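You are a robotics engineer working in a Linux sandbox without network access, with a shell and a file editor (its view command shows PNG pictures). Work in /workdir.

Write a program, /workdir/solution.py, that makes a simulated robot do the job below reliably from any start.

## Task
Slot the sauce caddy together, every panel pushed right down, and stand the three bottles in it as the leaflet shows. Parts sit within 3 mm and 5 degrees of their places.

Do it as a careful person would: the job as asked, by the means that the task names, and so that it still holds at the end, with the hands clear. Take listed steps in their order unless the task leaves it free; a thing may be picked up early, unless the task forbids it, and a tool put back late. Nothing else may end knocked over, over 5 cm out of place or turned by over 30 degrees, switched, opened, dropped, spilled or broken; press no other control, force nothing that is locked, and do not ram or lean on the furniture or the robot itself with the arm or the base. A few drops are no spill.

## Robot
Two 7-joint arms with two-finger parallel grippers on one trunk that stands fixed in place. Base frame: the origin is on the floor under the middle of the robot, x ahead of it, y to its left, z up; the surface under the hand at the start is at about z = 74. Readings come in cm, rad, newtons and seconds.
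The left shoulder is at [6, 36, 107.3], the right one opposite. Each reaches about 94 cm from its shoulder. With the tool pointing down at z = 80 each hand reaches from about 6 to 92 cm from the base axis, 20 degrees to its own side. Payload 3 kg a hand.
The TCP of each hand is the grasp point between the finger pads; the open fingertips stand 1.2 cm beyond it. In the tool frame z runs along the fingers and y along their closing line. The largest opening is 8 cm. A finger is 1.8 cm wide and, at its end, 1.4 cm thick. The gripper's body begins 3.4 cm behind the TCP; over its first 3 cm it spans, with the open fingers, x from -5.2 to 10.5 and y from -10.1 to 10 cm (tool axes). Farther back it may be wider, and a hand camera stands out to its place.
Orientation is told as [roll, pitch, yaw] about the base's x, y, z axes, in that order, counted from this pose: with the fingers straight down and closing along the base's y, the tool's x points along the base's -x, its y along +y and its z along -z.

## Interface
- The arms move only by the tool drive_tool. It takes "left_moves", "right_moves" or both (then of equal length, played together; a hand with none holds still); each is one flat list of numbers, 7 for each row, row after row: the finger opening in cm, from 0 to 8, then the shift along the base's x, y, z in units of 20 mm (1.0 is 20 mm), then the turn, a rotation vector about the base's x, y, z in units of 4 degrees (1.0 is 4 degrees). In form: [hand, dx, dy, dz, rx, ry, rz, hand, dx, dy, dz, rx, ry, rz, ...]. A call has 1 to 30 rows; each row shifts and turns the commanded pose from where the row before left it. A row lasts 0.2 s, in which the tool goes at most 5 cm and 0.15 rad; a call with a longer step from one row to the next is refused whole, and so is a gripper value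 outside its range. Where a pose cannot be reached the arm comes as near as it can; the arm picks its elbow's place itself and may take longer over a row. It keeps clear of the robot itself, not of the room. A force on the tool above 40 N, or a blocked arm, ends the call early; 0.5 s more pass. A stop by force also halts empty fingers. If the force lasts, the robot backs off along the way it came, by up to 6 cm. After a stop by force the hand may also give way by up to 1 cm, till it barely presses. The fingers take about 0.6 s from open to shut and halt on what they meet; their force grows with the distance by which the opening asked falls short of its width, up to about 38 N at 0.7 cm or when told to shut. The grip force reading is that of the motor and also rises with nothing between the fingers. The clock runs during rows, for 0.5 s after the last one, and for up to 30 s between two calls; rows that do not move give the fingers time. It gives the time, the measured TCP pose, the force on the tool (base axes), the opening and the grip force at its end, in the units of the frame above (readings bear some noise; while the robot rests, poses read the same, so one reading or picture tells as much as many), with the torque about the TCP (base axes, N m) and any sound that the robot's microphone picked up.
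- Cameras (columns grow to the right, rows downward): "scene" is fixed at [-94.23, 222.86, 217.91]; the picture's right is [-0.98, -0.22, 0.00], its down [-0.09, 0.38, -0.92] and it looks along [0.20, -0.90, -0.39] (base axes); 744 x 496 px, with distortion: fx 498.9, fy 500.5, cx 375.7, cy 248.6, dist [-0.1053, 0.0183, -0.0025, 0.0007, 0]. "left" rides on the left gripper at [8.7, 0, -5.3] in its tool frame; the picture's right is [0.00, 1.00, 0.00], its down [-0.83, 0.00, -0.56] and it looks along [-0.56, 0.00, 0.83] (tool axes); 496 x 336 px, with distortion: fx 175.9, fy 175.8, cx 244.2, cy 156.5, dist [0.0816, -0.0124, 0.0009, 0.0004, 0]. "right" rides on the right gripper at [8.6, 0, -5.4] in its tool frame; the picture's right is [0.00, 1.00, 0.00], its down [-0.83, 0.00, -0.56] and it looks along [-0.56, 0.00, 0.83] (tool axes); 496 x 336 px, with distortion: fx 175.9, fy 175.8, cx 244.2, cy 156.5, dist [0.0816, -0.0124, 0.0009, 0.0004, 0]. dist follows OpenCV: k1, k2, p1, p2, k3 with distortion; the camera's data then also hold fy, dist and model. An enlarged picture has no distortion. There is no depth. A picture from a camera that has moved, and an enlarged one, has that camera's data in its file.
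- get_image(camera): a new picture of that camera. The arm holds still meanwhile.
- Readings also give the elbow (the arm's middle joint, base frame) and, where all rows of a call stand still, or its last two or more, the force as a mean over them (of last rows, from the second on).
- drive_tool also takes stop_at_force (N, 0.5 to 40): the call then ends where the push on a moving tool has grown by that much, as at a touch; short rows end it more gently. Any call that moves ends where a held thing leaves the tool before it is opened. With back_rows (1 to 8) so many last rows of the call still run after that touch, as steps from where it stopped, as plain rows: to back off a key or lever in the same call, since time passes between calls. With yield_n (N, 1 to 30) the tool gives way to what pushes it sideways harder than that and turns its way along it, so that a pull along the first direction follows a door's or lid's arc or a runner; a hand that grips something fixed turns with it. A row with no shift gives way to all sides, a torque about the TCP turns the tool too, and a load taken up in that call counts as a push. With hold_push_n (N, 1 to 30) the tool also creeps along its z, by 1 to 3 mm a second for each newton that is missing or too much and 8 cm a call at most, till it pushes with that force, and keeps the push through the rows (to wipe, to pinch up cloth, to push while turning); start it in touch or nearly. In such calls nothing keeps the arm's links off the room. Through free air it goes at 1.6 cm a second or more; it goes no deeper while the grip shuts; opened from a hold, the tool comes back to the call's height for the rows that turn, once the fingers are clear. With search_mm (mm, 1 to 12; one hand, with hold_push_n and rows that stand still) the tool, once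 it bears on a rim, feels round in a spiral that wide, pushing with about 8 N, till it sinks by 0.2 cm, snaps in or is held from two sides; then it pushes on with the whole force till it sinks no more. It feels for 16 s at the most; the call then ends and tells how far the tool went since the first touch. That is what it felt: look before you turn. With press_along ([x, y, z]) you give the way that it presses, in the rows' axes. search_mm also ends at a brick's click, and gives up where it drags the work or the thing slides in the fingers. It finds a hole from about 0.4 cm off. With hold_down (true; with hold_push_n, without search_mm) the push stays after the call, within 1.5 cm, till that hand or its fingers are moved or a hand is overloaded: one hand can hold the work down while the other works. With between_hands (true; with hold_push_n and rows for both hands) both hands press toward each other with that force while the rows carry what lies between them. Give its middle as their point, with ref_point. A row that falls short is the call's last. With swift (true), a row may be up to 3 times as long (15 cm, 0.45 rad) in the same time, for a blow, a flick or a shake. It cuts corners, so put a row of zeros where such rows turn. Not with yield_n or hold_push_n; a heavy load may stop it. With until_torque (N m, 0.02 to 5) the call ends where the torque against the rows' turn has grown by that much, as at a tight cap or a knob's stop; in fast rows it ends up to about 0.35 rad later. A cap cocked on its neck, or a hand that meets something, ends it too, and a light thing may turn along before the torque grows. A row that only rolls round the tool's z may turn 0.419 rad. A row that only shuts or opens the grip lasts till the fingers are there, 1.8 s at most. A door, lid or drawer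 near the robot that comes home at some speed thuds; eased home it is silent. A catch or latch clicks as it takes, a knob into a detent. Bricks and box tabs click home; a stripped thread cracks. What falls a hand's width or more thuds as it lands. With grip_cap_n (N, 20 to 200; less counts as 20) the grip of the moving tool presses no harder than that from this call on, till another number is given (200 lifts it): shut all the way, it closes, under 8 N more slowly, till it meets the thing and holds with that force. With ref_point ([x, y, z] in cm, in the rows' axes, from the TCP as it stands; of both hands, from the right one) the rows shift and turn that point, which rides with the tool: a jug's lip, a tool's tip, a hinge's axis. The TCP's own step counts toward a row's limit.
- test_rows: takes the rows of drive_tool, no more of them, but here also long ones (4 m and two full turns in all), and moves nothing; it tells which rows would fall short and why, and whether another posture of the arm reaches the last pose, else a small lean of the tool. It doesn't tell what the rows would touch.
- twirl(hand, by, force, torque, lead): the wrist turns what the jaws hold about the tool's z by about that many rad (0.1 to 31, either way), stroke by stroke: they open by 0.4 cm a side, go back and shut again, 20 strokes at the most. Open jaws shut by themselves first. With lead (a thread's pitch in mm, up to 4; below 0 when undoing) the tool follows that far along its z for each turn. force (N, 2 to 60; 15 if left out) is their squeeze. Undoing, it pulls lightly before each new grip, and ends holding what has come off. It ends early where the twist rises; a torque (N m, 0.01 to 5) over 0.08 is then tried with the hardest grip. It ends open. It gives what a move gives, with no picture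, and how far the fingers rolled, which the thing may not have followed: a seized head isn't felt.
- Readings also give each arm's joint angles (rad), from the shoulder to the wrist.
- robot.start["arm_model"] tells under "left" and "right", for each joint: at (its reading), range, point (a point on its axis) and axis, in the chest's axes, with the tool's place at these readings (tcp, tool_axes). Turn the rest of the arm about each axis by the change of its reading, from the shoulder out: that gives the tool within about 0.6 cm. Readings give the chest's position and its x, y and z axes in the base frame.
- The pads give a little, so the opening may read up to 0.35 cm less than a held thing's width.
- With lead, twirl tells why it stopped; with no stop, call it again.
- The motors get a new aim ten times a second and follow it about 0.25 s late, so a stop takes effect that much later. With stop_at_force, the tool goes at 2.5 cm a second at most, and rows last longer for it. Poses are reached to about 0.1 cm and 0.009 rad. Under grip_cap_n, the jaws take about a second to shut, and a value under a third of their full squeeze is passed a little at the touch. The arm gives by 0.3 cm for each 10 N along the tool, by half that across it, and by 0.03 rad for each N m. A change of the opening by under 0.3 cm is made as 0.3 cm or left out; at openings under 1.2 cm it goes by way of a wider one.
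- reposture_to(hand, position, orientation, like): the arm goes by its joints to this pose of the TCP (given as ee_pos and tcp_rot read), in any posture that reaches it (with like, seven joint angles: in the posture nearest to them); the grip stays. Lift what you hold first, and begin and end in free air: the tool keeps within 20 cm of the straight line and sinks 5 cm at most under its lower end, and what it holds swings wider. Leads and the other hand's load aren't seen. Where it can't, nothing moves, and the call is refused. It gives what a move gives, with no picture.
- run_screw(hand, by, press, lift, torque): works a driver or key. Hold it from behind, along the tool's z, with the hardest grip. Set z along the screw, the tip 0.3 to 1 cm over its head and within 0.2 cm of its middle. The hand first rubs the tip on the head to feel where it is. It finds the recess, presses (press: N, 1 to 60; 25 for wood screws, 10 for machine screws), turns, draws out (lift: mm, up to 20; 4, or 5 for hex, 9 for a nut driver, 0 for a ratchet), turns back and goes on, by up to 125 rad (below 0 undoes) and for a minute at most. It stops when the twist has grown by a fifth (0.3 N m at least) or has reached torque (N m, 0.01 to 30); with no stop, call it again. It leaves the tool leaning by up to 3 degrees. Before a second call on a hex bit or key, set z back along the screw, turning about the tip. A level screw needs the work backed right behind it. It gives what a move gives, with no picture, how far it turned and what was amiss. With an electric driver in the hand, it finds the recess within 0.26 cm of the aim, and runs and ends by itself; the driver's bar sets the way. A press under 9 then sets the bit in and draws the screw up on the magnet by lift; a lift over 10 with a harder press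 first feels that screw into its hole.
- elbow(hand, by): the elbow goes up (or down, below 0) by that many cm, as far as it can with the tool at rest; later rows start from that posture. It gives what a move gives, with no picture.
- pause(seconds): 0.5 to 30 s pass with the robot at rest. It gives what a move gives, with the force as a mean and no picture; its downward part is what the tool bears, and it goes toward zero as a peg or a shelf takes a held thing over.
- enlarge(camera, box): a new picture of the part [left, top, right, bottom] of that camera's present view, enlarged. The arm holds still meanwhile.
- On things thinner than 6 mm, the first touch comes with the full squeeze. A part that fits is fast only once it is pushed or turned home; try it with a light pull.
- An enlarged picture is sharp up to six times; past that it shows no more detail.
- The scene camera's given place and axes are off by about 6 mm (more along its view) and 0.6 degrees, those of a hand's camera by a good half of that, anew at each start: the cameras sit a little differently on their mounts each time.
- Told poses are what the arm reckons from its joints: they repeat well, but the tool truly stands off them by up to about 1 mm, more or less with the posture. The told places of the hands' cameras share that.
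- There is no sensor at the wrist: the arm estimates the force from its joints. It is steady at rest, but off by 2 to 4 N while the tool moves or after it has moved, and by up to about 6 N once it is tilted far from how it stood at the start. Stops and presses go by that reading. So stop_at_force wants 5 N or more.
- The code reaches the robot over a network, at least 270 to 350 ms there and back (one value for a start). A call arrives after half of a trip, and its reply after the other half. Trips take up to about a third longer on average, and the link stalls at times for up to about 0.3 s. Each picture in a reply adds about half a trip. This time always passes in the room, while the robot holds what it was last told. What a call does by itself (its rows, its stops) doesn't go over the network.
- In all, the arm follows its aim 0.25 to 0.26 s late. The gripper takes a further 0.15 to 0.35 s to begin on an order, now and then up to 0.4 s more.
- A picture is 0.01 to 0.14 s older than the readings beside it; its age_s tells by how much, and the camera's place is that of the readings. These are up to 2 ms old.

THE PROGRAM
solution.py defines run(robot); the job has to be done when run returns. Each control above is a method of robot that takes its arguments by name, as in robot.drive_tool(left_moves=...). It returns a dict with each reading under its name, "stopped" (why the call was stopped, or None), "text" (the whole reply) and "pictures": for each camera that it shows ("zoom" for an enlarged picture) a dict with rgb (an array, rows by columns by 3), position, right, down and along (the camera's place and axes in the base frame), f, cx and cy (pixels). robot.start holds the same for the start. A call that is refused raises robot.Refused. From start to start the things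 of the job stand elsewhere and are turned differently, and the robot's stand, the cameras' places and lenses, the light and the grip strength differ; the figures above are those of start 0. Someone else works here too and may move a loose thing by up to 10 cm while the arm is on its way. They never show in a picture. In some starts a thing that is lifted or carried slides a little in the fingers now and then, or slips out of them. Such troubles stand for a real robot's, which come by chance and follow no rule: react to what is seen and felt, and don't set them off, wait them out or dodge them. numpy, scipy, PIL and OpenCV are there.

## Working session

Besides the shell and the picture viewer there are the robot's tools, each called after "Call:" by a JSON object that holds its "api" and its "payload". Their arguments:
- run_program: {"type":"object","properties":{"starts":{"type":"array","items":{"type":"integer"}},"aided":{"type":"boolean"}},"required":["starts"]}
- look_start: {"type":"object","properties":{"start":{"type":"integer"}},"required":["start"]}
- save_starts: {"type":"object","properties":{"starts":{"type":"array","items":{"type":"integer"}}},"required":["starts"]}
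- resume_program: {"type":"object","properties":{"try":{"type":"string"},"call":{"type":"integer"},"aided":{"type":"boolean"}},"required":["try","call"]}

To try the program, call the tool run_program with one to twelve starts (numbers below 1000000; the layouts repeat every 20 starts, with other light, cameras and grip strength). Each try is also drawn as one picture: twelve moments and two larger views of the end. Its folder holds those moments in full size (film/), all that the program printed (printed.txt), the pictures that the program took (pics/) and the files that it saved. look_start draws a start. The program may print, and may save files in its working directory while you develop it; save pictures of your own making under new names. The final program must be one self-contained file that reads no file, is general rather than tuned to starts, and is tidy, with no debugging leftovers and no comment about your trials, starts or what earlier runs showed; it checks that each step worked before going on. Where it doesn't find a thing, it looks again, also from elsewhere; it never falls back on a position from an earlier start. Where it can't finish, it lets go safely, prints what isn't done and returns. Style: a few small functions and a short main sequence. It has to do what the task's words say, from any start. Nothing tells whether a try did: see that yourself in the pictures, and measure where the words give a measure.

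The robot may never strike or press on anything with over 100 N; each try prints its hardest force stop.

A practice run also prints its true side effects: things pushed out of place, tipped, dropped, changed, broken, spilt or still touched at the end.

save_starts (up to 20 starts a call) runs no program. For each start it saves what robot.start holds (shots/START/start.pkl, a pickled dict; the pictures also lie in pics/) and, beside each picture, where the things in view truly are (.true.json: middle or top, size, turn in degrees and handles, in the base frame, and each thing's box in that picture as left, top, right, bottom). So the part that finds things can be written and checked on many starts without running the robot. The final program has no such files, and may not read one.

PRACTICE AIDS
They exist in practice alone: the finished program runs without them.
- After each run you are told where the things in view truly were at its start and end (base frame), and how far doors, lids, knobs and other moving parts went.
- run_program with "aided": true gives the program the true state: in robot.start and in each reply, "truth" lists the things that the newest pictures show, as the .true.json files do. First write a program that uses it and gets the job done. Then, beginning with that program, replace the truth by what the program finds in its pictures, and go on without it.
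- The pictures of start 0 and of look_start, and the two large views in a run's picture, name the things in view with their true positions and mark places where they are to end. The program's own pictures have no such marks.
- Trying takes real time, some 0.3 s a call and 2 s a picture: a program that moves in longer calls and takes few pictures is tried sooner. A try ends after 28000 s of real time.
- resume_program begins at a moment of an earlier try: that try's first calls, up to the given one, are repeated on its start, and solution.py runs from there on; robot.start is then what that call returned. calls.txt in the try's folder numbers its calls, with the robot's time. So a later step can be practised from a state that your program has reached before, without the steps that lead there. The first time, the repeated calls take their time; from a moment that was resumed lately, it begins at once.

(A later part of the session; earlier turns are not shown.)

```bash
cd /workdir && ls -la && wc -l src/*.py && cat build.sh && cat src/a_geometry.py src/c_arm.py
```

```text
total 112
drwxr-xr-x  8 agent agent  4096 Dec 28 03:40 .
drwxr-xr-x 22 root  root   4096 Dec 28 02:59 ..
-rwxr-xr-x  1 agent agent   264 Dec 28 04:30 build.sh
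drwxr-xr-x  5 agent agent  4096 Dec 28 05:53 dev
drwxr-xr-x  2 agent agent  4096 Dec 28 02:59 pics
drwxr-xr-x 66 agent agent  4096 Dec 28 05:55 runs
drwxr-xr-x 22 agent agent  4096 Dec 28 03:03 shots
-rw-r--r--  1 agent agent 75041 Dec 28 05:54 solution.py
drwxr-xr-x  2 agent agent  4096 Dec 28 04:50 src
drwxr-xr-x  3 agent agent  4096 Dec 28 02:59 start0
  253 src/a_geometry.py
  136 src/b1_view.py
  140 src/b2_search.py
  129 src/c_arm.py
  250 src/d_bench.py
  171 src/e_plan.py
  368 src/f_work.py
 1447 total
#!/bin/bash
# build.sh dev [extra] | final
cd /workdir
if [ "$1" = final ]; then cat src/*.py | grep -v '#dbg$' > solution.py
else cat src/*.py dev/hook.py $2 > solution.py; fi
python3 -c "import runpy; runpy.run_path('/workdir/solution.py')" && wc -l solution.py
"""Slot the sauce caddy together and stand the three bottles in it.

Lengths are in cm, angles in degrees, poses are 4 x 4 matrices. A hand's frame has its origin at
the TCP, z pointing back into the wrist, y along the closing line and the camera on its -x side.
A panel's frame has x along it and z up from the edge it stands on; a bottle's z is its axis.
"""
import itertools
from collections import namedtuple

import cv2
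import numpy as np
from numpy.linalg import inv, norm
from scipy.optimize import least_squares
from scipy.spatial import cKDTree
from scipy.spatial.transform import Rotation


# ---------------------------------------------------------------- poses and shapes

def pose(x=0.0, y=0.0, z=0.0, yaw=0.0, pitch=0.0, roll=0.0):
    return poses(np.array([[x, y, z, yaw, pitch, roll]], float))[0]


def poses(rows):
    """One pose for each row of x, y, z, yaw, pitch, roll."""
    out = np.tile(np.eye(4), (len(rows), 1, 1))
    out[:, :3, :3] = Rotation.from_euler("ZYX", rows[:, 3:], degrees=True).as_matrix()
    out[:, :3, 3] = rows[:, :3]
    return out


def apply(T, points):
    return np.asarray(points) @ np.swapaxes(T[..., :3, :3], -1, -2) + T[..., None, :3, 3]


def six(T):
    """The x, y, z, yaw, pitch and roll of a pose."""
    return np.r_[T[:3, 3], np.degrees([np.arctan2(T[1, 0], T[0, 0]), -np.arcsin(np.clip(T[2, 0], -1, 1)),
                                       np.arctan2(T[2, 1], T[2, 2])])]


def apart(A, B):
    """The distance and the angle between two poses."""
    return norm(A[:3, 3] - B[:3, 3]), np.degrees(Rotation.from_matrix(A[:3, :3].T @ B[:3, :3]).magnitude())


def raised(T, by):
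    return pose(z=by) @ T


def righted(hand):
    """A hand's frame, turned about its closing line till z points as nearly upward as it can."""
    return hand @ pose(pitch=np.degrees(np.arctan2(hand[2, 0], hand[2, 2])))


def backed(hand, by):
    """A hand's pose moved as nearly upward as it can go without moving along its closing line."""
    return pose(*by * righted(hand)[:3, 2]) @ hand


def unit(vector):
    return vector / (norm(vector, axis=-1, keepdims=True) + 1e-9)


def cheapest(options):
    """The option with the least cost, which is its first item."""
    return min(options, key=lambda option: option[0], default=(np.inf, None))


def along(outline, spacing):
    """Points spread over the sides of a closed outline, and the sides' directions there."""
    points, directions = [], []
    for a, b in zip(outline, np.roll(outline, -1, axis=0)):
        n = max(1, int(norm(b - a) / spacing))
        points += [a + (b - a) * (i + 0.5) / n for i in range(n)]
        directions += [unit(b - a)] * n
    return np.array(points), np.array(directions)


class Plate:
    """A flat outline with a thickness. axes names the outline's two axes, then the third."""

    CELL, BORDER = 0.05, 3.0

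    def __init__(self, outline, thickness, axes=(0, 2, 1), holes=()):
        self.loops = [np.array(loop, float) for loop in (outline, *holes)]
        self.half, self.axes = thickness / 2, list(axes)
        self.low = self.loops[0].min(0) - self.BORDER
        self.high = self.loops[0].max(0) + self.BORDER
        inside = np.zeros(((self.high - self.low)[::-1] / self.CELL).astype(int) + 2, np.uint8)
        cv2.fillPoly(inside, [np.rint((p - self.low) / self.CELL).astype(int) for p in self.loops], 1)
        out, into = (cv2.distanceTransform(m, cv2.DIST_L2, 5) for m in (1 - inside, inside))
        self.field = (out - np.maximum(into - 1, 0)) * self.CELL

    @property
    def middle(self):
        return self.solid([(self.low + self.high) / 2], 0)[0]

    def solid(self, flat, third):
        """Coordinates in the outline's plane and across it, as points of the part's frame."""
        return np.c_[flat, np.broadcast_to(third, len(flat))][:, np.argsort(self.axes)]

    def square_sides(self, spacing):
        """Points on the outline's sides that are not slanted, and the sides' directions there."""
        flat, direction = along(self.loops[0], spacing)
        square = np.abs(direction).max(1) > 0.99
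        return flat[square], direction[square]

    def flat_distance(self, flat):
        near = np.clip(flat, self.low, self.high)
        i = np.rint((near - self.low) / self.CELL).astype(int)
        return self.field[i[..., 1], i[..., 0]] + norm(flat - near, axis=-1)

    def distance(self, points):
        """Signed distance from the surface, below zero inside."""
        a = self.flat_distance(points[..., self.axes[:2]])
        b = np.abs(points[..., self.axes[2]]) - self.half
        return np.where((a > 0) & (b > 0), np.hypot(a, b), np.maximum(a, b))

    def edges(self, eye):
        """Points on the part's edges, and the edges' directions there."""
        points, directions = [], []
        for loop in self.loops:
            flat, direction = along(loop, 0.6)
            points += [self.solid(flat, side * self.half) for side in (-1, 1)]
            points += [self.solid(loop, share * self.half) for share in (-0.5, -0.17, 0.17, 0.5)]
            directions += [self.solid(direction, 0)] * 2 + [self.solid(0 * loop, 1)] * 4
        return np.vstack(points), np.vstack(directions)

    def filling(self, spacing):
        """A grid of points through the whole part."""
        low, high = self.low + self.BORDER, self.high - self.BORDER
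        flat = np.array(list(itertools.product(*map(np.arange, low, high, [spacing] * 2))))
        flat = np.vstack([flat[self.flat_distance(flat) < 0], self.loops[0], along(self.loops[0], spacing)[0]])
        layers = np.linspace(-self.half, self.half, int(2 * self.half / spacing) + 2)
        return np.vstack([self.solid(flat, layer) for layer in layers])


class Round(Plate):
    """An outline that is mirrored about z, turned about that axis."""

    def __init__(self, outline, rims):
        super().__init__(outline, 0)
        self.rims = rims

    def distance(self, points):
        return self.flat_distance(np.stack([norm(points[..., :2], axis=-1), points[..., 2]], -1))

    def edges(self, eye):
        flat, direction = along(self.loops[0], 0.5)
        flat, direction = (a[np.abs(direction[:, 1]) > 0.9] for a in (flat, direction))
        r, slope = np.abs(flat[:, 0]), direction[:, 0] / direction[:, 1] * np.sign(flat[:, 0])
        cosine = np.clip((r + slope * (eye[2] - flat[:, 1])) / max(norm(eye[:2]), 0.01), -1, 1)
        turn = np.arctan2(eye[1], eye[0]) + np.sign(flat[:, 0]) * np.arccos(cosine)
        spoke = np.c_[np.cos(turn), np.sin(turn)]
        points = [np.c_[spoke * r[:, None], flat[:, 1]]]
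        directions = [np.c_[spoke * slope[:, None], np.ones(len(r))]]
        turn = np.radians(np.arange(0, 360, 12))
        for radius, height in self.rims:
            points.append(np.c_[radius * np.cos(turn), radius * np.sin(turn), height + 0 * turn])
            directions.append(np.c_[-np.sin(turn), np.cos(turn), 0 * turn])
        return np.vstack(points), np.vstack(directions)

    def filling(self, spacing):
        flat = self.solid(along(self.loops[0], spacing)[0], 0)
        return np.vstack([apply(pose(yaw=turn), flat) for turn in range(0, 180, 20)])


class Group:
    """Several solids (pairs of shape and pose) taken as one shape."""

    def __init__(self, solids):
        self.solids = solids

    def distance(self, points):
        return distance(self.solids, points)

    def edges(self, eye):
        each = [(T, *shape.edges(apply(inv(T), eye)[0])) for shape, T in self.solids]
        return np.vstack([apply(T, p) for T, p, _ in each]), np.vstack([d @ T[:3, :3].T for T, _, d in each])

    def filling(self, spacing):
        return np.vstack([apply(T, shape.filling(spacing)) for shape, T in self.solids])


def rectangle(u0, u1, v0, v1):
    return [(u0, v0), (u1, v0), (u1, v1), (u0, v1)]


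def mirrored(half):
    return half + [(-u, v) for u, v in reversed(half) if u]


def slot(u, mouth):
    """The corners of a bevelled slot that runs from the edge at height mouth to half height."""
    bevel = mouth + 0.3 * np.sign(PANEL_HEIGHT / 2 - mouth)
    side = [(0.59, mouth), (0.34, bevel), (0.34, PANEL_HEIGHT / 2)]
    return [(u - du, v) for du, v in side] + [(u + du, v) for du, v in reversed(side)]


# ---------------------------------------------------------------- the kit and the hands

PANEL_HEIGHT, TAB, FLOOR_THICKNESS, BOARD_THICKNESS = 5.6, 1.1, 1.4, 0.9
CAP_GRIP = 11.95
MORTISES = np.array([(x, y) for x in (-10.2, -3.4, 3.4, 10.2) for y in (-3.1, 3.1)])

FLOOR = Plate(rectangle(-12, 12, -7.8, 7.8), FLOOR_THICKNESS, (0, 1, 2),
              [rectangle(x - 0.34, x + 0.34, y - 1.24, y + 1.24) for x, y in MORTISES])
CROSS = Plate(mirrored([(1.9, 0), (1.9, -0.85), (2.15, -TAB), (4.05, -TAB), (4.3, -0.85), (4.3, 0),
                        (7.45, 0), (7.45, 5.6), *slot(6.2, 5.6)[::-1], *slot(0, 5.6)[:2:-1]]), 0.6)
LONG_FOOT = [*slot(3.4, 0), *slot(10.2, 0), (11.6, 0), (11.6, 5.6)]
RAIL = Plate(mirrored(LONG_FOOT), 0.6)
HANDLE = Plate(mirrored(LONG_FOOT + [(7.5, 5.6), (5.0, 12.6), (4.2, 13.2)]), 0.6,
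               holes=[mirrored([(3.2, 8.8), (3.75, 9.35), (3.75, 10.7), (3.2, 11.25)])])
BOTTLE = Round(mirrored([(2.3, 0), (2.4, 0.25), (2.4, 9.85), (1.93, 10.6), (1.93, 11.9), (0.64, 11.92),
                         (0.2, 14.5)]), rims=[(2.4, 0.2), (1.93, 10.67), (1.93, 11.9)])
LEAFLET = Plate(rectangle(-21, 21, 0, 30), 0.3)


def rack(posts, height, *extent):
    """The piece of board and the posts that hold one panel, with the board's top at z = 0."""
    return Group([(Plate(rectangle(*extent), BOARD_THICKNESS, (0, 1, 2)), pose(z=-BOARD_THICKNESS / 2))]
                 + [(Plate(rectangle(-1, 1, 0, height), 1.8), pose(x)) for x in (-posts, posts)])


RACKS = {CROSS: rack(3.1, 2.0, -9.5, 22.5, -5.1, 5.1), RAIL: rack(6.8, 1.6, -12.5, 12.5, -3, 3),
         HANDLE: rack(6.8, 1.6, -12.5, 12.5, -5, 9)}

FINGER = Plate([(0, -1.2), (1.0, -1.2), (1.5, -0.5), (1.6, 0.8), (2.7, 2.4), (2.7, 3.6), (1.0, 3.6),
                (0.9, 1.6), (0, 1.0)], 2.0, (1, 2, 0))
PALM = [Plate(mirrored([(1.7, 3.4), (2.4, 5.0), (2.8, 7.0), (2.8, 10.5)]), 20.4),
        Plate(rectangle(2.8, 5.2, 3.7, 8.1), 3.2),
        Plate(rectangle(-5.5, 5.5, 10.5, 26), 11)]
CAMERA = Plate([(-9.2, 4.4), (-7.2, 5.8), (-2.8, 8.4), (-2.8, 9.6), (-9.2, 8.3), (-11.2, 6.8)], 3.2)
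HAND_CORNERS = np.vstack([shape.filling(30) for shape in (*PALM, CAMERA)])
FINGERTIPS = np.array([(x, y, -1.2) for x in (-1, 1) for y in (-5, 5)])


def fingers(hand, opening):
    """The two fingers of a hand at this pose, as pairs of shape and pose."""
    return [(FINGER, hand @ pose(yaw=turn) @ pose(y=opening / 2)) for turn in (0, 180)]


def body(hand):
    """The body and the camera of a hand at this pose, as pairs of shape and pose."""
    return [(shape, hand) for shape in (*PALM, CAMERA)]


def distance(solids, points):
    """Distance of the points from the nearest of the solids (pairs of shape and pose)."""
    return np.min([shape.distance(apply(inv(T), points)) for shape, T in solids], axis=0)


# ---------------------------------------------------------------- the arms

class Trouble(Exception):
    """A step did not work."""


class Arm:
    """One arm: where it was told to go, where it is, what it holds, and its camera."""

    FOLDED, STRETCHED = 23.0, 72.5

    def __init__(self, robot, side):
        self.robot, self.side, self.outward = robot, side, 1 if side == "left" else -1
        self.shoulder = np.add(robot.start["chest position"], (6, 36 * self.outward, 0))
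        self.note(robot.start)
        self.aim, self.opening = self.measured, 8.0
        self.part = self.held = self.span = None
        self.camera_error, self.mounts, self.wood = np.eye(4), [], np.array([0.2, -0.28])

    @property
    def mount(self):
        return pose(*np.median(self.mounts, axis=0))

    def note(self, reply):
        self.measured = pose(*reply[self.side + "_ee_pos"], *np.degrees(reply[self.side + "_tcp_rot"])[::-1])
        self.width = reply[self.side + "_grip_width"]

    def holds(self):
        return self.part is not None and abs(self.width - self.span) < 0.35

    def stretch(self, hand):
        """How far the wrist has to be from the shoulder for this pose of the hand."""
        x, y, z = apply(inv(hand), [self.shoulder])[0]
        return np.hypot(np.hypot(x, y) - 8.8, z - 20.7)

    def unwound(self, hand):
        """The pose as six numbers, with its yaw in the wrist's range."""
        values, middle = six(hand), -60 * self.outward
        values[3] = (values[3] - middle + 180) % 360 - 180 + middle
        return values

    def way(self, goals, step, turn):
        """Poses that lead through the goals in steps and turns of at most that size."""
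        stops = [self.unwound(T) for T in goals]
        way = stops[:1]
        for a, b in zip(stops, stops[1:]):
            count = max(1, norm(b[:3] - a[:3]) / step, np.abs(b[3:] - a[3:]).sum() / turn)
            way += list(np.linspace(a, b, int(np.ceil(count)) + 1)[1:])
        return poses(np.array(way))

    def rows(self, goals, step, turn):
        """The rows that lead from the present aim through the goals."""
        way = self.way((self.aim, *goals), step, turn)
        turns = Rotation.from_matrix(way[1:, :3, :3] @ inv(way[:-1, :3, :3])).as_rotvec(degrees=True)
        return np.c_[np.full(len(turns), self.opening), np.diff(way[:, :3, 3], axis=0) / 2, turns / 4]

    def reaches(self, *goals):
        reply = self.robot.test_rows(**{self.side + "_moves": self.rows(goals, 40, 60).ravel().tolist()})
        return "every row is in reach" in reply

    def drive(self, *goals, step=3.5, **options):
        """Go through the goals, and tell whether nothing stopped the hand."""
        rows = self.rows(goals, step, 8)
        for first in range(0, len(rows), 30):
            reply = self.robot.drive_tool(**{self.side + "_moves": rows[first:first + 30].ravel().tolist()}, **options)
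            self.note(reply)
            if reply["stopped"]:
                self.aim = self.measured
                return False
        self.aim = goals[-1]
        return True

    def go(self, *goals, **options):
        """Go through free air, and make up for an end that falls wide."""
        for _ in range(3):
            if not self.drive(*goals, **options):
                raise Trouble(f"the {self.side} hand was stopped on its way")
            shift, turn = apart(self.measured, goals[-1])
            if shift < 0.2 and turn < 0.7:
                return
            self.aim, goals = self.measured, goals[-1:]
        if shift > 1.5 or turn > 4:
            raise Trouble(f"the {self.side} hand does not get where it should")

    def feel(self, goal, force, step):
        """Go toward the goal till the hand bears on something; returns the way that is left."""
        self.drive(goal, step=step, stop_at_force=force)
        return apart(self.measured, goal)[0]

    def lower(self, height, force):
        """Go straight down, slowly at the end, till the hand bears on something or is at the height.

        Returns how far above the height it stays.
        """
        drops = self.aim[2, 3] - height - np.linspace(1.2, 0, 8)
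        self.drive(*[raised(self.aim, -max(0, drop)) for drop in drops], step=0.4, stop_at_force=force)
        return self.measured[2, 3] - height

    def above(self, hand, height):
        """This pose, raised if need be till the hand and what it holds are above the height."""
        points = [HAND_CORNERS, FINGERTIPS] + ([apply(self.held, self.part.points)] if self.part else [])
        return raised(hand, max(0, height - apply(hand, np.vstack(points))[:, 2].min()))

    def crossing(self, goal, height):
        """The two ends of a way from here to the goal that keeps above the height."""
        ends = [self.above(T, height) for T in (self.aim, goal)]
        sag = max(self.above(T, height)[2, 3] - T[2, 3] for T in self.way(ends, 10, 10))
        return [raised(T, sag) for T in ends]

    def travel(self, goal, height):
        """Go up to the height, across, and down to the goal."""
        self.go(*self.crossing(goal, height), goal)

    def grip(self, opening):
        self.opening = opening
        self.drive(*[self.aim] * 4)

    def release(self):
        """Open the fingers a little and draw them back."""
        self.grip(min(8, self.width + 1.2))
        self.part = None
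        self.go(self.aim @ pose(z=4), step=1.5)

    def look(self):
        view = View(self.robot.get_image(camera=self.side)["pictures"][self.side], self)
        self.mounts.append(six(inv(self.measured) @ view.told))
        return view
```

```bash
cd /workdir && cat src/e_plan.py
```

```text
# ---------------------------------------------------------------- choosing a grip

Grip = namedtuple("Grip", "pose width dislike")  # pose: that of the hand in the part's frame

# Where a panel that lies on its side can be pinched by two edges: x, z, the turn of the closing
# line from the panel's z, and the width there.
PINCHES = {CROSS: [(0, 2.8, 0, 5.6), (3.1, 2.25, 0, 6.7), (5.5, 2.8, 0, 5.6), (6.8, 2.8, 0, 5.6), (3.1, -1.15, 90, 2.4)],
           RAIL: [(x, 2.8, 0, 5.6) for x in (0, 1.5, 5.5, 8)],
           HANDLE: [(8.9, 2.8, 0, 5.6), (0, 12.25, 0, 1.95), (2, 12.25, 0, 1.95)]}
# Where it can be taken by its faces: x, z and the turn of the hand from straight above the panel.
FACES = {CROSS: [(6.6, 1.4, 90), (5.5, 1.0, 135), (0, 1.0, 130), (6.9, 4.6, 60)],
         RAIL: [(10.9, 4.2, 90), (10.9, 4.2, 45), (6.8, 1.0, 130), (0, 4.6, 0), (5, 4.6, 0), (0, 1.0, 130)],
         HANDLE: [(10.9, 4.2, 90), (6.8, 1.0, 130), (5.2, 9.5, 70), (0, 1.0, 130)]}


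def seat_grips(part):
    """The grips with which a part can go to its place."""
    offsets, height, leans = {BOTTLE: ([0], CAP_GRIP, [0, -15, -30]),
                              CROSS: ([0, -2, 2, -3.1, 3.1, -4.4, 4.4], 4.3, [0, -12, 12, -30, 30]),
                              HANDLE: ([-2.6], 12.2, [0, -15, -30]),
                              RAIL: ([-8.3], 4.7, [-15, -30])}[part.shape]
    return [Grip(pose(x, 0, height, pitch=lean), part.width, abs(x) / 6) for x in offsets for lean in leans]


def fallen_grips(part):
    """The grips by which a part that lies or leans can be taken up."""
    if part.shape is BOTTLE:
        return ([Grip(pose(z=CAP_GRIP - 0.15, pitch=lean), part.width, 0) for lean in (-45, -55, -35, 60)]
                + [Grip(pose(z=11.3, pitch=lean) @ pose(z=0.5), part.width, 3) for lean in (-75, -90, -110, 90)])
    grips = [Grip(pose(x, 0, z, 0, turn) @ pose(yaw=flip), part.width, x / 4)
             for x, z, turn in FACES[part.shape] for flip in (0, 180)]
    for (x, z, turn, width), side, flip, lean, bite in itertools.product(
            PINCHES[part.shape], (1, -1), (0, 180), (0, -20, 20, -40, 40), (0.55, 1.1)):
        height = 1.2 * np.cos(np.radians(lean)) + abs(np.sin(np.radians(lean))) - bite
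        hand = pose(side * x, 0, z, 0, turn, 90) @ pose(0, 0, height, flip, lean)
        grips.append(Grip(hand, width, x / 3 - bite + 1.1))
    return grips


def opening(grip):
    return min(8, grip.width + (2 if grip.width < 1 else 1.3))


def crowding(bench, hand, opened, points):
    """How close the hand comes to the points and the table on its way in, as a cost."""
    points = np.vstack([points[norm(points - hand[:3, 3], axis=1) < 24], [(0, 0, 0)]])
    room = distance([solid for by in (0, 3, 6) for solid in body(backed(hand, by))], points).min()
    room = min(room, apply(hand, HAND_CORNERS)[:, 2].min() - bench.table)
    slack = distance([solid for by in (0.2, 2, 4) for solid in fingers(backed(hand, by), opened)], points).min()
    tips = apply(backed(hand, 0.2), FINGERTIPS * (1, opened / 10 + 0.1, 1))
    if room < 0.4 or slack < 0.02 or tips[:, 2].min() < bench.table:
        return np.inf
    return 4 * max(0, 2 - room) ** 2 + 8 * max(0, 0.5 - slack) ** 2


def strain(bench, arm, hand, opened, points):
    """How awkward a pose of the hand is: twisted, stretched, leaning or close to things."""
    x, y, _, yaw, pitch, roll = arm.unwound(hand)
    twist = yaw - np.degrees(np.arctan2(y - arm.shoulder[1], x - arm.shoulder[0])) + 25 * arm.outward
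    stretch = max(arm.stretch(hand), arm.stretch(arm.above(hand, bench.safe + 1)))
    if hand[2, 2] < 0.42 or abs(twist) > 160 or not arm.FOLDED < stretch < arm.STRETCHED:
        return np.inf
    awkward = (twist / 100) ** 2 + (pitch / 25) ** 2 + (roll / 20) ** 2 + (max(0, stretch - 60) / 8) ** 2
    return awkward + max(0, stretch - 68.5) ** 2 + crowding(bench, hand, opened, points)


def ways_round(part):
    return [pose(yaw=turn) for turn in range(0, 360, 90 if part.shape is BOTTLE else 180)]


def seats(bench, part):
    """The poses, one for each way round, in which a part may sit in its place."""
    return [bench.floor @ part.seat @ S for S in ways_round(part)]


def best_target(bench, arm, part, hold, targets, points):
    """The target that suits an arm best which holds the part at the pose hold, and its cost."""
    return cheapest((strain(bench, arm, raised(T @ hold, part.short), part.width + 1.2, points), T) for T in targets)


def takes(bench, arm, part):
    """The grips that an arm may take a part over with, disliked by how they suit its seat."""
    points, grips = bench.obstacles(part), []
    for grip in seat_grips(part):
        cost = min(30, best_target(bench, arm, part, grip.pose, seats(bench, part), points)[0])
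        grips += [Grip(S @ grip.pose, grip.width, grip.dislike + cost) for S in ways_round(part)]
    return grips


def meetings(bench, giver, hold, grips):
    """For each grip of the other hand, the cost of a hand-over and the part's pose for it.

    The two hands meet over the table's middle, each leaning to its own side by the same angle.
    """
    hand = Group(body(hold) + fingers(hold, 5.6)).filling(1.0)
    for grip in grips:
        a, b = hold[:3, 2], grip.pose[:3, 2]
        if norm(a - b) > 0.95:
            up, side = unit(a + b), unit(a - b) * giver.outward
            T = pose(48, 0, bench.safe + 10)
            T[:3, :3] = np.cross(side, up), side, up
            T = T @ pose(*-(hold[:3, 3] + grip.pose[:3, 3]) / 2)
            cost = grip.dislike + strain(bench, giver, T @ hold, 0, hand[:0])
            if cost < np.inf:
                yield cost + strain(bench, bench.other(giver), T @ grip.pose, opening(grip), apply(T, hand)), T, grip


def plan(bench, part, grips, onward, points):
    """Choose an arm and one of the grips; onward tells the cost and the part's pose of what follows."""
    picks, options = [], []
    for arm, grip in itertools.product(bench.arms.values(), grips):
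        for S in part.symmetries:
            hand = part.pose @ S @ grip.pose
            tried = sum(apart(hand, T)[0] < 1.2 and apart(hand, T)[1] < 10 for T in bench.misses)
            cost = strain(bench, arm, hand, opening(grip), points) + grip.dislike + (arm.side != part.side) + 6 * tried
            if cost < np.inf:
                picks.append((cost, arm, grip, S))
    sequels = {}
    for cost, arm, grip, S in sorted(picks, key=lambda pick: pick[0]):
        if (arm, id(grip)) not in sequels and len(sequels) < 60:
            sequels[arm, id(grip)] = onward(arm, grip.pose)
        more, target = sequels.get((arm, id(grip)), (np.inf, None))[:2]
        if more < np.inf:
            options.append((cost + more, arm, grip, part.pose @ S, target))
    for cost, arm, grip, source, target in sorted(options, key=lambda option: option[0])[:15]:
        if bench.use(arm).reaches(*[T for end in (source, target) for T in (arm.above(end @ grip.pose, bench.safe), end @ grip.pose)]):
            part.pose = source
            dbg("plan", part.name, arm.side, cost, "grip", grip.pose, "pick", source @ grip.pose, "place", target @ grip.pose, len(picks), len(options))  #dbg
            return arm, grip, target
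    return None


def plan_move(bench, part, grips, targets):
    """A way for one hand to take the part to one of the targets, or None."""
    points = bench.obstacles(part)
    return plan(bench, part, grips, lambda arm, hold: best_target(bench, arm, part, hold, targets, points), points)


def plan_hand_over(bench, part):
    """A way for one hand to take a part up and pass it to the other, or None."""
    grips = {arm: takes(bench, bench.other(arm), part) for arm in bench.arms.values()}

    def onward(arm, hold):
        return cheapest(meetings(bench, arm, hold, grips[arm]))

    return (plan(bench, part, seat_grips(part), onward, bench.obstacles(part))
            or plan(bench, part, fallen_grips(part), onward, bench.obstacles()))


def plan_drag(bench, part):
    """Where to put shut fingers on a fallen part and how to shift it, to gain room for a grip."""
    points, with_part, fixed = bench.obstacles(part), bench.obstacles(), bench.solids(part) + bench.racks + bench.leaflet
    tall, grips = cKDTree(points[points[:, 2] > bench.table + 4]), fallen_grips(part)
    hands = [part.pose @ S @ grip.pose for grip in grips for S in ways_round(part)]
    hands = [(T, grips[i // len(ways_round(part))]) for i, T in enumerate(hands) if T[2, 2] > 0.9][::3]
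    edge = min(apply(T, rack.filling(5))[:, 0].min() for rack, T in bench.racks)  # the table reaches this far
    body_points, ways = apply(part.pose, part.points), []
    for turn, length in itertools.product(np.radians(range(0, 360, 30)), (2.5, 5, 9)):
        shift = length * np.array([np.cos(turn), np.sin(turn), 0])
        swept = np.vstack([body_points + (0, 0, 0.15) * np.array(by) + shift * by / length for by in np.arange(1, length + 1)])
        if distance(fixed, swept).min() > -0.2 and (body_points + shift)[:, 0].mean() > edge + 3:
            ease = min([40] + [crowding(bench, pose(*shift) @ T, opening(grip), points) for T, grip in hands])
            ways.append((ease + length / 3 - 3 * np.minimum(tall.query(body_points + shift)[0], 10).mean(), shift))
    options = []
    for cost, shift in sorted(ways, key=lambda way: way[0])[:8]:
        for arm, x, turn, lean in itertools.product(bench.arms.values(), (0, -3, 3), range(0, 360, 45), (0, -25, 25)):
            spot = apply(part.pose, [(0, 0, 5.5 + x) if part.shape is BOTTLE else (1.6 * x, 0, 1.9)])[0]
            hand = pose(*spot + (0, 0, 2.4 if part.shape is BOTTLE else 0.3), turn, lean) @ pose(z=1.2)
            options.append((cost + abs(x) + strain(bench, arm, raised(hand, 1.5), 0, with_part)
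                            + strain(bench, arm, pose(*shift) @ raised(hand, 0.5), 0, points), arm, hand, shift))
    return min(options, key=lambda option: option[0], default=[np.inf] * 4)
```

```bash
cd /workdir && cat src/f_work.py
```

```text
# ---------------------------------------------------------------- the steps

def take(bench, arm, part, grip, solids):
    """Check from above that the part is still there, go in and grip it."""
    arm.opening, views = opening(grip), []
    arm.travel(arm.above(backed(part.pose @ grip.pose, 10), bench.safe), bench.safe)
    for height in (4.2, 0):
        views.append(arm.look())
        share, T = match(views, part, part.pose, solids)
        dbg("  pick view", T, share, "true", true(part, T))  #dbg
        if share < MATCH:
            part.lose(part.pose)
            raise Trouble(f"the {part.name} is no longer where it was")
        part.pose = T
        if height:
            look_about(bench, views, part)
            arm.go(backed(T @ grip.pose, 8), backed(T @ grip.pose, height))
    hand = part.pose @ grip.pose
    if arm.drive(backed(hand, 3), backed(hand, 1), step=1, stop_at_force=8):
        arm.feel(hand, 6, 0.2)
    arm.grip(0)
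    if abs(arm.width - grip.width) > 0.35:
        bench.misses.append(hand)
        arm.release()
        part.lose(part.pose)
        raise Trouble(f"the fingers did not close on the {part.name}")
    held = inv(arm.measured) @ part.pose
    arm.part, arm.held, arm.span, part.pose = part, pose(y=-(held @ grip.pose)[1, 3]) @ held, grip.width, None


def look_about(bench, views, part):
    """Make sure that the things around a part stand where they stood."""
    known = len(bench.loose())
    bench.review(views, but=part)
    if len(bench.loose()) < known:
        raise Trouble(f"something near the {part.name} has been moved")


def pick(bench, arm, part, grip):
    """Grip a resting part, lift it a little and see that it comes along."""
    take(bench, arm, part, grip, bench.solids(part))
    gripped = arm.aim @ arm.held
    arm.go(raised(arm.aim, 3), step=1.5)
    measure_hold(arm, arm.look())
    if gripped[2, 2] > 0.999 and (arm.aim @ arm.held - gripped)[2, 3] < 1.7:
        arm.lower(arm.aim[2, 3] - 3, 6)
        part.lose(gripped)
        arm.release()
        raise Trouble(f"the {part.name} slid down in the fingers")


def measure_hold(arm, view):
    """Find how the held part lies in the fingers: as it was gripped, or else slid down or swung."""
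    part, frame = arm.part, righted(view.hand)
    if not arm.holds():
        raise Trouble(f"the {part.name} slipped out of the fingers")

    def attempt(slide, swing, play, doubt):
        T = frame @ pose(z=-slide, pitch=swing) @ inv(frame) @ view.hand @ arm.held
        T, share = fit([view], part.shape, T, (play, 0.1, 0.8, 0.5, 10 * play, 0.05), frame=frame, swell=0.05)
        return share - doubt, T

    doubt = 0 if part.shape is CROSS else 0.3 if part.shape is BOTTLE and (view.hand @ arm.held)[2, 2] > 0.999 else 0.1
    found = [attempt(0, 0, 0, 0), attempt(0, 0, 0.8, doubt)]
    if max(share for share, _ in found) < 0.72:
        found += [attempt(slide, 0, 0.3, doubt + 0.06) for slide in (1.2, 2.2)]
        found += [attempt(slide, swing, 0.8, doubt + 0.08) for slide in (0, 1.2) for swing in (-12, 12, -26, 26, -45, 45)]
    share, T = max(found, key=lambda f: f[0])
    arm.held = inv(view.hand) @ T
    dbg("  held", arm.held, share, "true", true(part, T), [f[0] for f in found].index(share))  #dbg


def hand_over(bench, giver):
    """Pass the held part to the other hand, which takes it by its top."""
    part, taker = giver.part, bench.other(giver)
    bench.use(giver).go(giver.above(giver.aim, bench.safe))
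    measure_hold(giver, giver.look())
    hold = inv(giver.held)
    options = sorted(meetings(bench, giver, hold, takes(bench, taker, part)), key=lambda option: option[0])
    for cost, T, grip in options[:10]:
        if cost < np.inf and giver.reaches(T @ hold) and taker.reaches(backed(T @ grip.pose, 10), T @ grip.pose):
            dbg("meeting", cost, T @ hold, T @ grip.pose, grip.pose)  #dbg
            giver.travel(T @ hold, bench.safe)
            measure_hold(giver, giver.look())
            part.pose = giver.measured @ giver.held
            take(bench, taker, part, grip, body(giver.measured) + fingers(giver.measured, giver.width))
            giver.release()
            giver.go(giver.aim @ pose(z=6))
            measure_hold(taker, taker.look())
            return
    raise Trouble(f"the hands find no way to pass the {part.name} on")


def carry(bench, arm, goal):
    """Take the held part to the goal, only as high over the things on the way as it has to go."""
    points, way = bench.obstacles(), []
    for T in arm.way((arm.aim, goal), 1.6, 4):
        near, low = points[norm(points[:, :2] - T[:2, 3], axis=1) < 25], arm.above(T, bench.table + 2.5)
        T = arm.above(T, bench.safe)
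        while T[2, 3] - 1 > low[2, 3] and (not len(near) or distance(
                body(raised(T, -1)) + [(arm.part.shape, raised(T, -1) @ arm.held)], near).min() > 1.5):
            T = raised(T, -1)
        way.append(T)
    heights = np.array([T[2, 3] for T in way] + [goal[2, 3]])
    way = [raised(T, heights[max(0, i - 2):i + 3].max() - T[2, 3]) for i, T in enumerate(way)]
    dbg("  carry", np.array([T[2, 3] for T in way[::3]]).round())  #dbg
    arm.go(*way[:-1:2], way[-1])


def inspect(bench, arm):
    """Measure, in one picture, how the part lies in the fingers and where the caddy stands."""
    view = arm.look()
    measure_hold(arm, view)
    measure_caddy(bench, view, arm.part.shape, view.hand @ arm.held)


def measure_caddy(bench, view, shape, T):
    """Measure the caddy in a view that also shows a shape at a pose."""
    bench.caddy_lost = not bench.sight_caddy([view], [(shape, T)])
    if bench.caddy_lost:
        raise Trouble("the caddy is no longer where it was")


def sweep(arm, reach):
    """Press the part on lightly and move it from side to side, for it to drop into its slots."""
    pressed = raised(arm.aim, -0.3)
    arm.drive(*[pressed @ pose(y=side * reach) for side in (0, 1, -1, 0)], step=0.07)


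def insert(bench, arm, seat):
    """Carry the held part to its seat (in the floor's frame) and push it in."""
    part = arm.part
    entry = TAB if part.shape is CROSS else PANEL_HEIGHT
    carry(bench, arm, raised(bench.floor @ seat @ inv(arm.held), entry + 3))
    inspect(bench, arm)
    for _ in range(5):
        arm.go(raised(bench.floor @ seat @ inv(arm.held), entry + 1.5))
        inspect(bench, arm)
        hand = bench.floor @ seat @ inv(arm.held)
        arm.go(raised(hand, entry + 0.5))
        dbg("  aim", hand, "off", inv(bench.floor @ seat) @ arm.measured @ arm.held)  #dbg
        height = hand[2, 3] + (part.short or -0.5)
        left = arm.lower(height, 7)
        for reach in (0.2, 0.4):
            if left > 0.9 and arm.holds():
                sweep(arm, reach)
                left = arm.lower(height, 9)
        dbg("  left", left)  #dbg
        if not arm.holds():
            raise Trouble(f"the {part.name} slipped out of the fingers")
        if left < 0.9:
            return
    raise Trouble(f"the {part.name} does not go in")


def make_room(bench, arm):
    """Draw the caddy nearer, by the panel just set in it, if a seat is out of reach or close to the leaflet."""
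    points = Group(bench.leaflet).filling(0.6) if bench.leaflet else np.zeros((0, 3))

    def cost(pull):
        return pull / 2 + max(min(best_target(bench, bench.arms[part.side], part, grip.pose,
                                              [pose(-pull) @ T for T in seats(bench, part)], points)[0]
                                  for grip in seat_grips(part)) for part in bench.parts if not part.placed)

    if cost(0) > 5:
        drawn = pose(-min((0, 1.5, 3, 4.5), key=cost))
        dbg("  make room", drawn)  #dbg
        arm.go(drawn @ raised(arm.aim, 0.1), step=0.4)
        bench.floor = drawn @ bench.floor


def press(bench, arm, part):
    """Push a seated panel right down with shut fingers, and feel that it stands no higher than it should."""
    xs, top = {CROSS: ([3.1, -3.1], PANEL_HEIGHT), HANDLE: ([0], 13.2), RAIL: ([10.2, -10.2], PANEL_HEIGHT)}[part.shape]
    points, proud = bench.obstacles(), []
    bench.use(arm).grip(0)
    for x in xs:
        hands = [bench.floor @ part.seat @ pose(x, 0, top + 1.2, yaw) for yaw in (0, 90, 180, 270)]
        cost, hand = cheapest((strain(bench, arm, raised(T, 0.3), 0, points) + apart(T, arm.aim)[1] / 60, T) for T in hands)
        if cost < np.inf:
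            near = part.shape is CROSS and apart(hand, arm.aim)[0] < 9 and apart(hand, arm.aim)[1] < 15
            arm.travel(raised(hand, 0.8 + part.short), hand[2, 3] if near else bench.safe)
            for force in (14, 28):
                height = arm.lower(hand[2, 3] - 1.0, force) - 1.0
                if height < 0.25:
                    break
            proud.append(height)
            arm.go(raised(hand, 2))
    dbg("  proud", np.array(proud))  #dbg
    if not proud or np.abs(proud).max() > 0.4:
        raise Trouble(f"the {part.name} is not felt to be right down")


def check_bottle(bench, arm, part):
    """Look whether the bottle stands in the middle of its compartment; if not, it counts as loose again."""
    part.lose(bench.floor @ part.seat)
    view = arm.look()
    measure_caddy(bench, view, BOTTLE, bench.floor @ part.seat)
    T, share = fit([view], BOTTLE, bench.floor @ part.seat, (0.8, 0.8, 0.05, 0, 0, 0), bench.solids())
    off = norm((T - bench.floor @ part.seat)[:2, 3])
    dbg("  bottle", inv(bench.floor) @ T, share, off, true(part, T))  #dbg
    if share < MATCH:
        raise Trouble(f"the {part.name} is not seen to stand in its place")
    part.pose, part.placed = T, off < 0.2
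    if not part.placed:
        raise Trouble(f"the {part.name} stands {off * 10:.0f} mm off its place")


def set_down(bench, arm, target):
    """Put the held part down at a pose outside the caddy."""
    part = arm.part
    bench.use(arm).travel(arm.above(target @ inv(arm.held), bench.safe), bench.safe)
    measure_hold(arm, arm.look())
    arm.go(raised(target @ inv(arm.held), 3))
    arm.lower(arm.aim[2, 3] - 4, 6)
    part.pose = target
    arm.release()


def stand_up(bench, part):
    """Stand a lying bottle up where it stood before, or else where it lies, if a hand can."""
    x, y, z = apply(part.pose, [(0, 0, 6)])[0]
    spot = pose(x, y, z - 2.4) if part.stood is None else part.stood
    way = plan_move(bench, part, fallen_grips(part), [spot @ S for S in part.symmetries])
    if way:
        pick(bench, way[0], part, way[1])
        set_down(bench, way[0], way[2])


def drag(bench, part):
    """Put shut fingers on a fallen part and draw it to where there is more room for a grip."""
    cost, arm, hand, shift = plan_drag(bench, part)
    dbg("drag", cost, arm and getattr(arm, "side", 0), hand, shift)  #dbg
    if cost == np.inf:
        raise Trouble(f"no grip on the {part.name} leaves the hand room")
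    arm.opening = 0
    bench.use(arm).travel(raised(hand, 3), bench.safe)
    arm.lower(hand[2, 3] - 1, 6)
    arm.drive(pose(*shift) @ arm.aim, step=0.4, hold_push_n=8, press_along=[0, 0, -1])
    arm.aim = arm.measured
    arm.go(raised(arm.aim, 3), step=1)
    part.lose(pose(*shift) @ part.pose)
    bench.hunt(part)


def fetch(bench, part):
    """Take a part up, if possible so that the same hand can set it in its place."""
    for _ in range(4):
        way = plan_move(bench, part, seat_grips(part), seats(bench, part))
        if not way and part.shape is BOTTLE and not upright(part.pose):
            stand_up(bench, part)
            way = plan_move(bench, part, seat_grips(part), seats(bench, part))
        way = way or plan_hand_over(bench, part)
        if way:
            return pick(bench, way[0], part, way[1])
        part.delays += 1
        if upright(part.pose) or next_part(bench) is not part:
            break
        drag(bench, part)
    raise Trouble(f"no grip on the {part.name} leaves the hand room")


def ready(bench, part):
    """Get the part into a hand that can set it in its place; returns the arm and the seat."""
    if not bench.holder(part):
        fetch(bench, part)
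    for _ in range(4):
        arm = bench.use(bench.holder(part))
        hold = inv(arm.held)
        cost, target = best_target(bench, arm, part, hold, seats(bench, part), bench.obstacles())
        dbg("  seat", cost)  #dbg
        if cost < np.inf and arm.span == part.width and arm.reaches(arm.above(target @ hold, bench.safe), target @ hold):
            return arm, inv(bench.floor) @ target
        hand_over(bench, arm)
    raise Trouble(f"neither hand gets the {part.name} to its place")


def place(bench, part):
    """Put a part in its place and check that it sits there."""
    arm = bench.arms[part.side]
    if not part.placed:
        arm, seat = ready(bench, part)
        insert(bench, arm, seat)
        part.placed = True
        if part.shape is CROSS:
            make_room(bench, arm)
        arm.release()
    if part.shape is BOTTLE:
        check_bottle(bench, arm, part)
    else:
        press(bench, arm, part)
    part.done = True


def recover(bench):
    """After a setback, find out what the hands still hold, and lift them clear."""
    for arm in bench.arms.values():
        if arm.part:
            arm.grip(0)
            arm.part.pose = None
            if not arm.holds():
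                arm.part.lose(arm.measured @ arm.held)
                arm.release()
        if not arm.part:
            arm.go(arm.above(arm.aim, bench.safe), step=1.5)


def take_stock(bench):
    """Find again what has gone from its place."""
    if bench.caddy_lost:
        bench.find_caddy(bench.looker(bench.floor[:2, 3]))
    if not any(arm.part for arm in bench.arms.values()):
        for part in bench.missing():
            bench.hunt(part)


def next_part(bench):
    """The part whose turn it is; a bottle that is hard to get at waits for the others."""
    left = [p for p in bench.parts if not p.done]
    return min([p for p in left if p is left[0] or p.shape is left[0].shape is BOTTLE],
               key=lambda p: (not bench.holder(p), p.delays), default=None)


def assemble(bench):
    """Place all parts in turn, and make up for setbacks."""
    troubled = False
    while part := next_part(bench):
        dbg("=====", part.name)  #dbg
        try:
            if troubled:
                recover(bench)
            take_stock(bench)
            place(bench, part)
            troubled = False
        except Trouble as trouble:
            print(f"Setback: {trouble}.")
            dbg("TROUBLE", trouble)  #dbg
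            troubled, part.setbacks = True, part.setbacks + 1
            if part.setbacks > 7:
                raise Trouble(f"eight tries at the {part.name} failed") from trouble


def clear_hands(bench):
    """Put down what the hands still hold, and move both away from the work."""
    recover(bench)
    for arm in bench.arms.values():
        if arm.part:
            arm.lower(bench.table, 6)
            arm.release()
    for arm in bench.arms.values():
        bench.use(arm)


def run(robot):
    bench = Bench(robot)
    try:
        for side in ("right", "left"):
            views = bench.calibrate(bench.arms[side])
            if not bench.leaflet:
                bench.find_leaflet(views)
            bench.survey(bench.arms[side])
        assemble(bench)
    except (Trouble, robot.Refused) as trouble:
        print(f"Stopped: {trouble}. Not done:", ", ".join(p.name for p in bench.parts if not p.done))
    try:
        clear_hands(bench)
    except (Trouble, robot.Refused) as trouble:
        print(f"The hands are not parked: {trouble}.")
```

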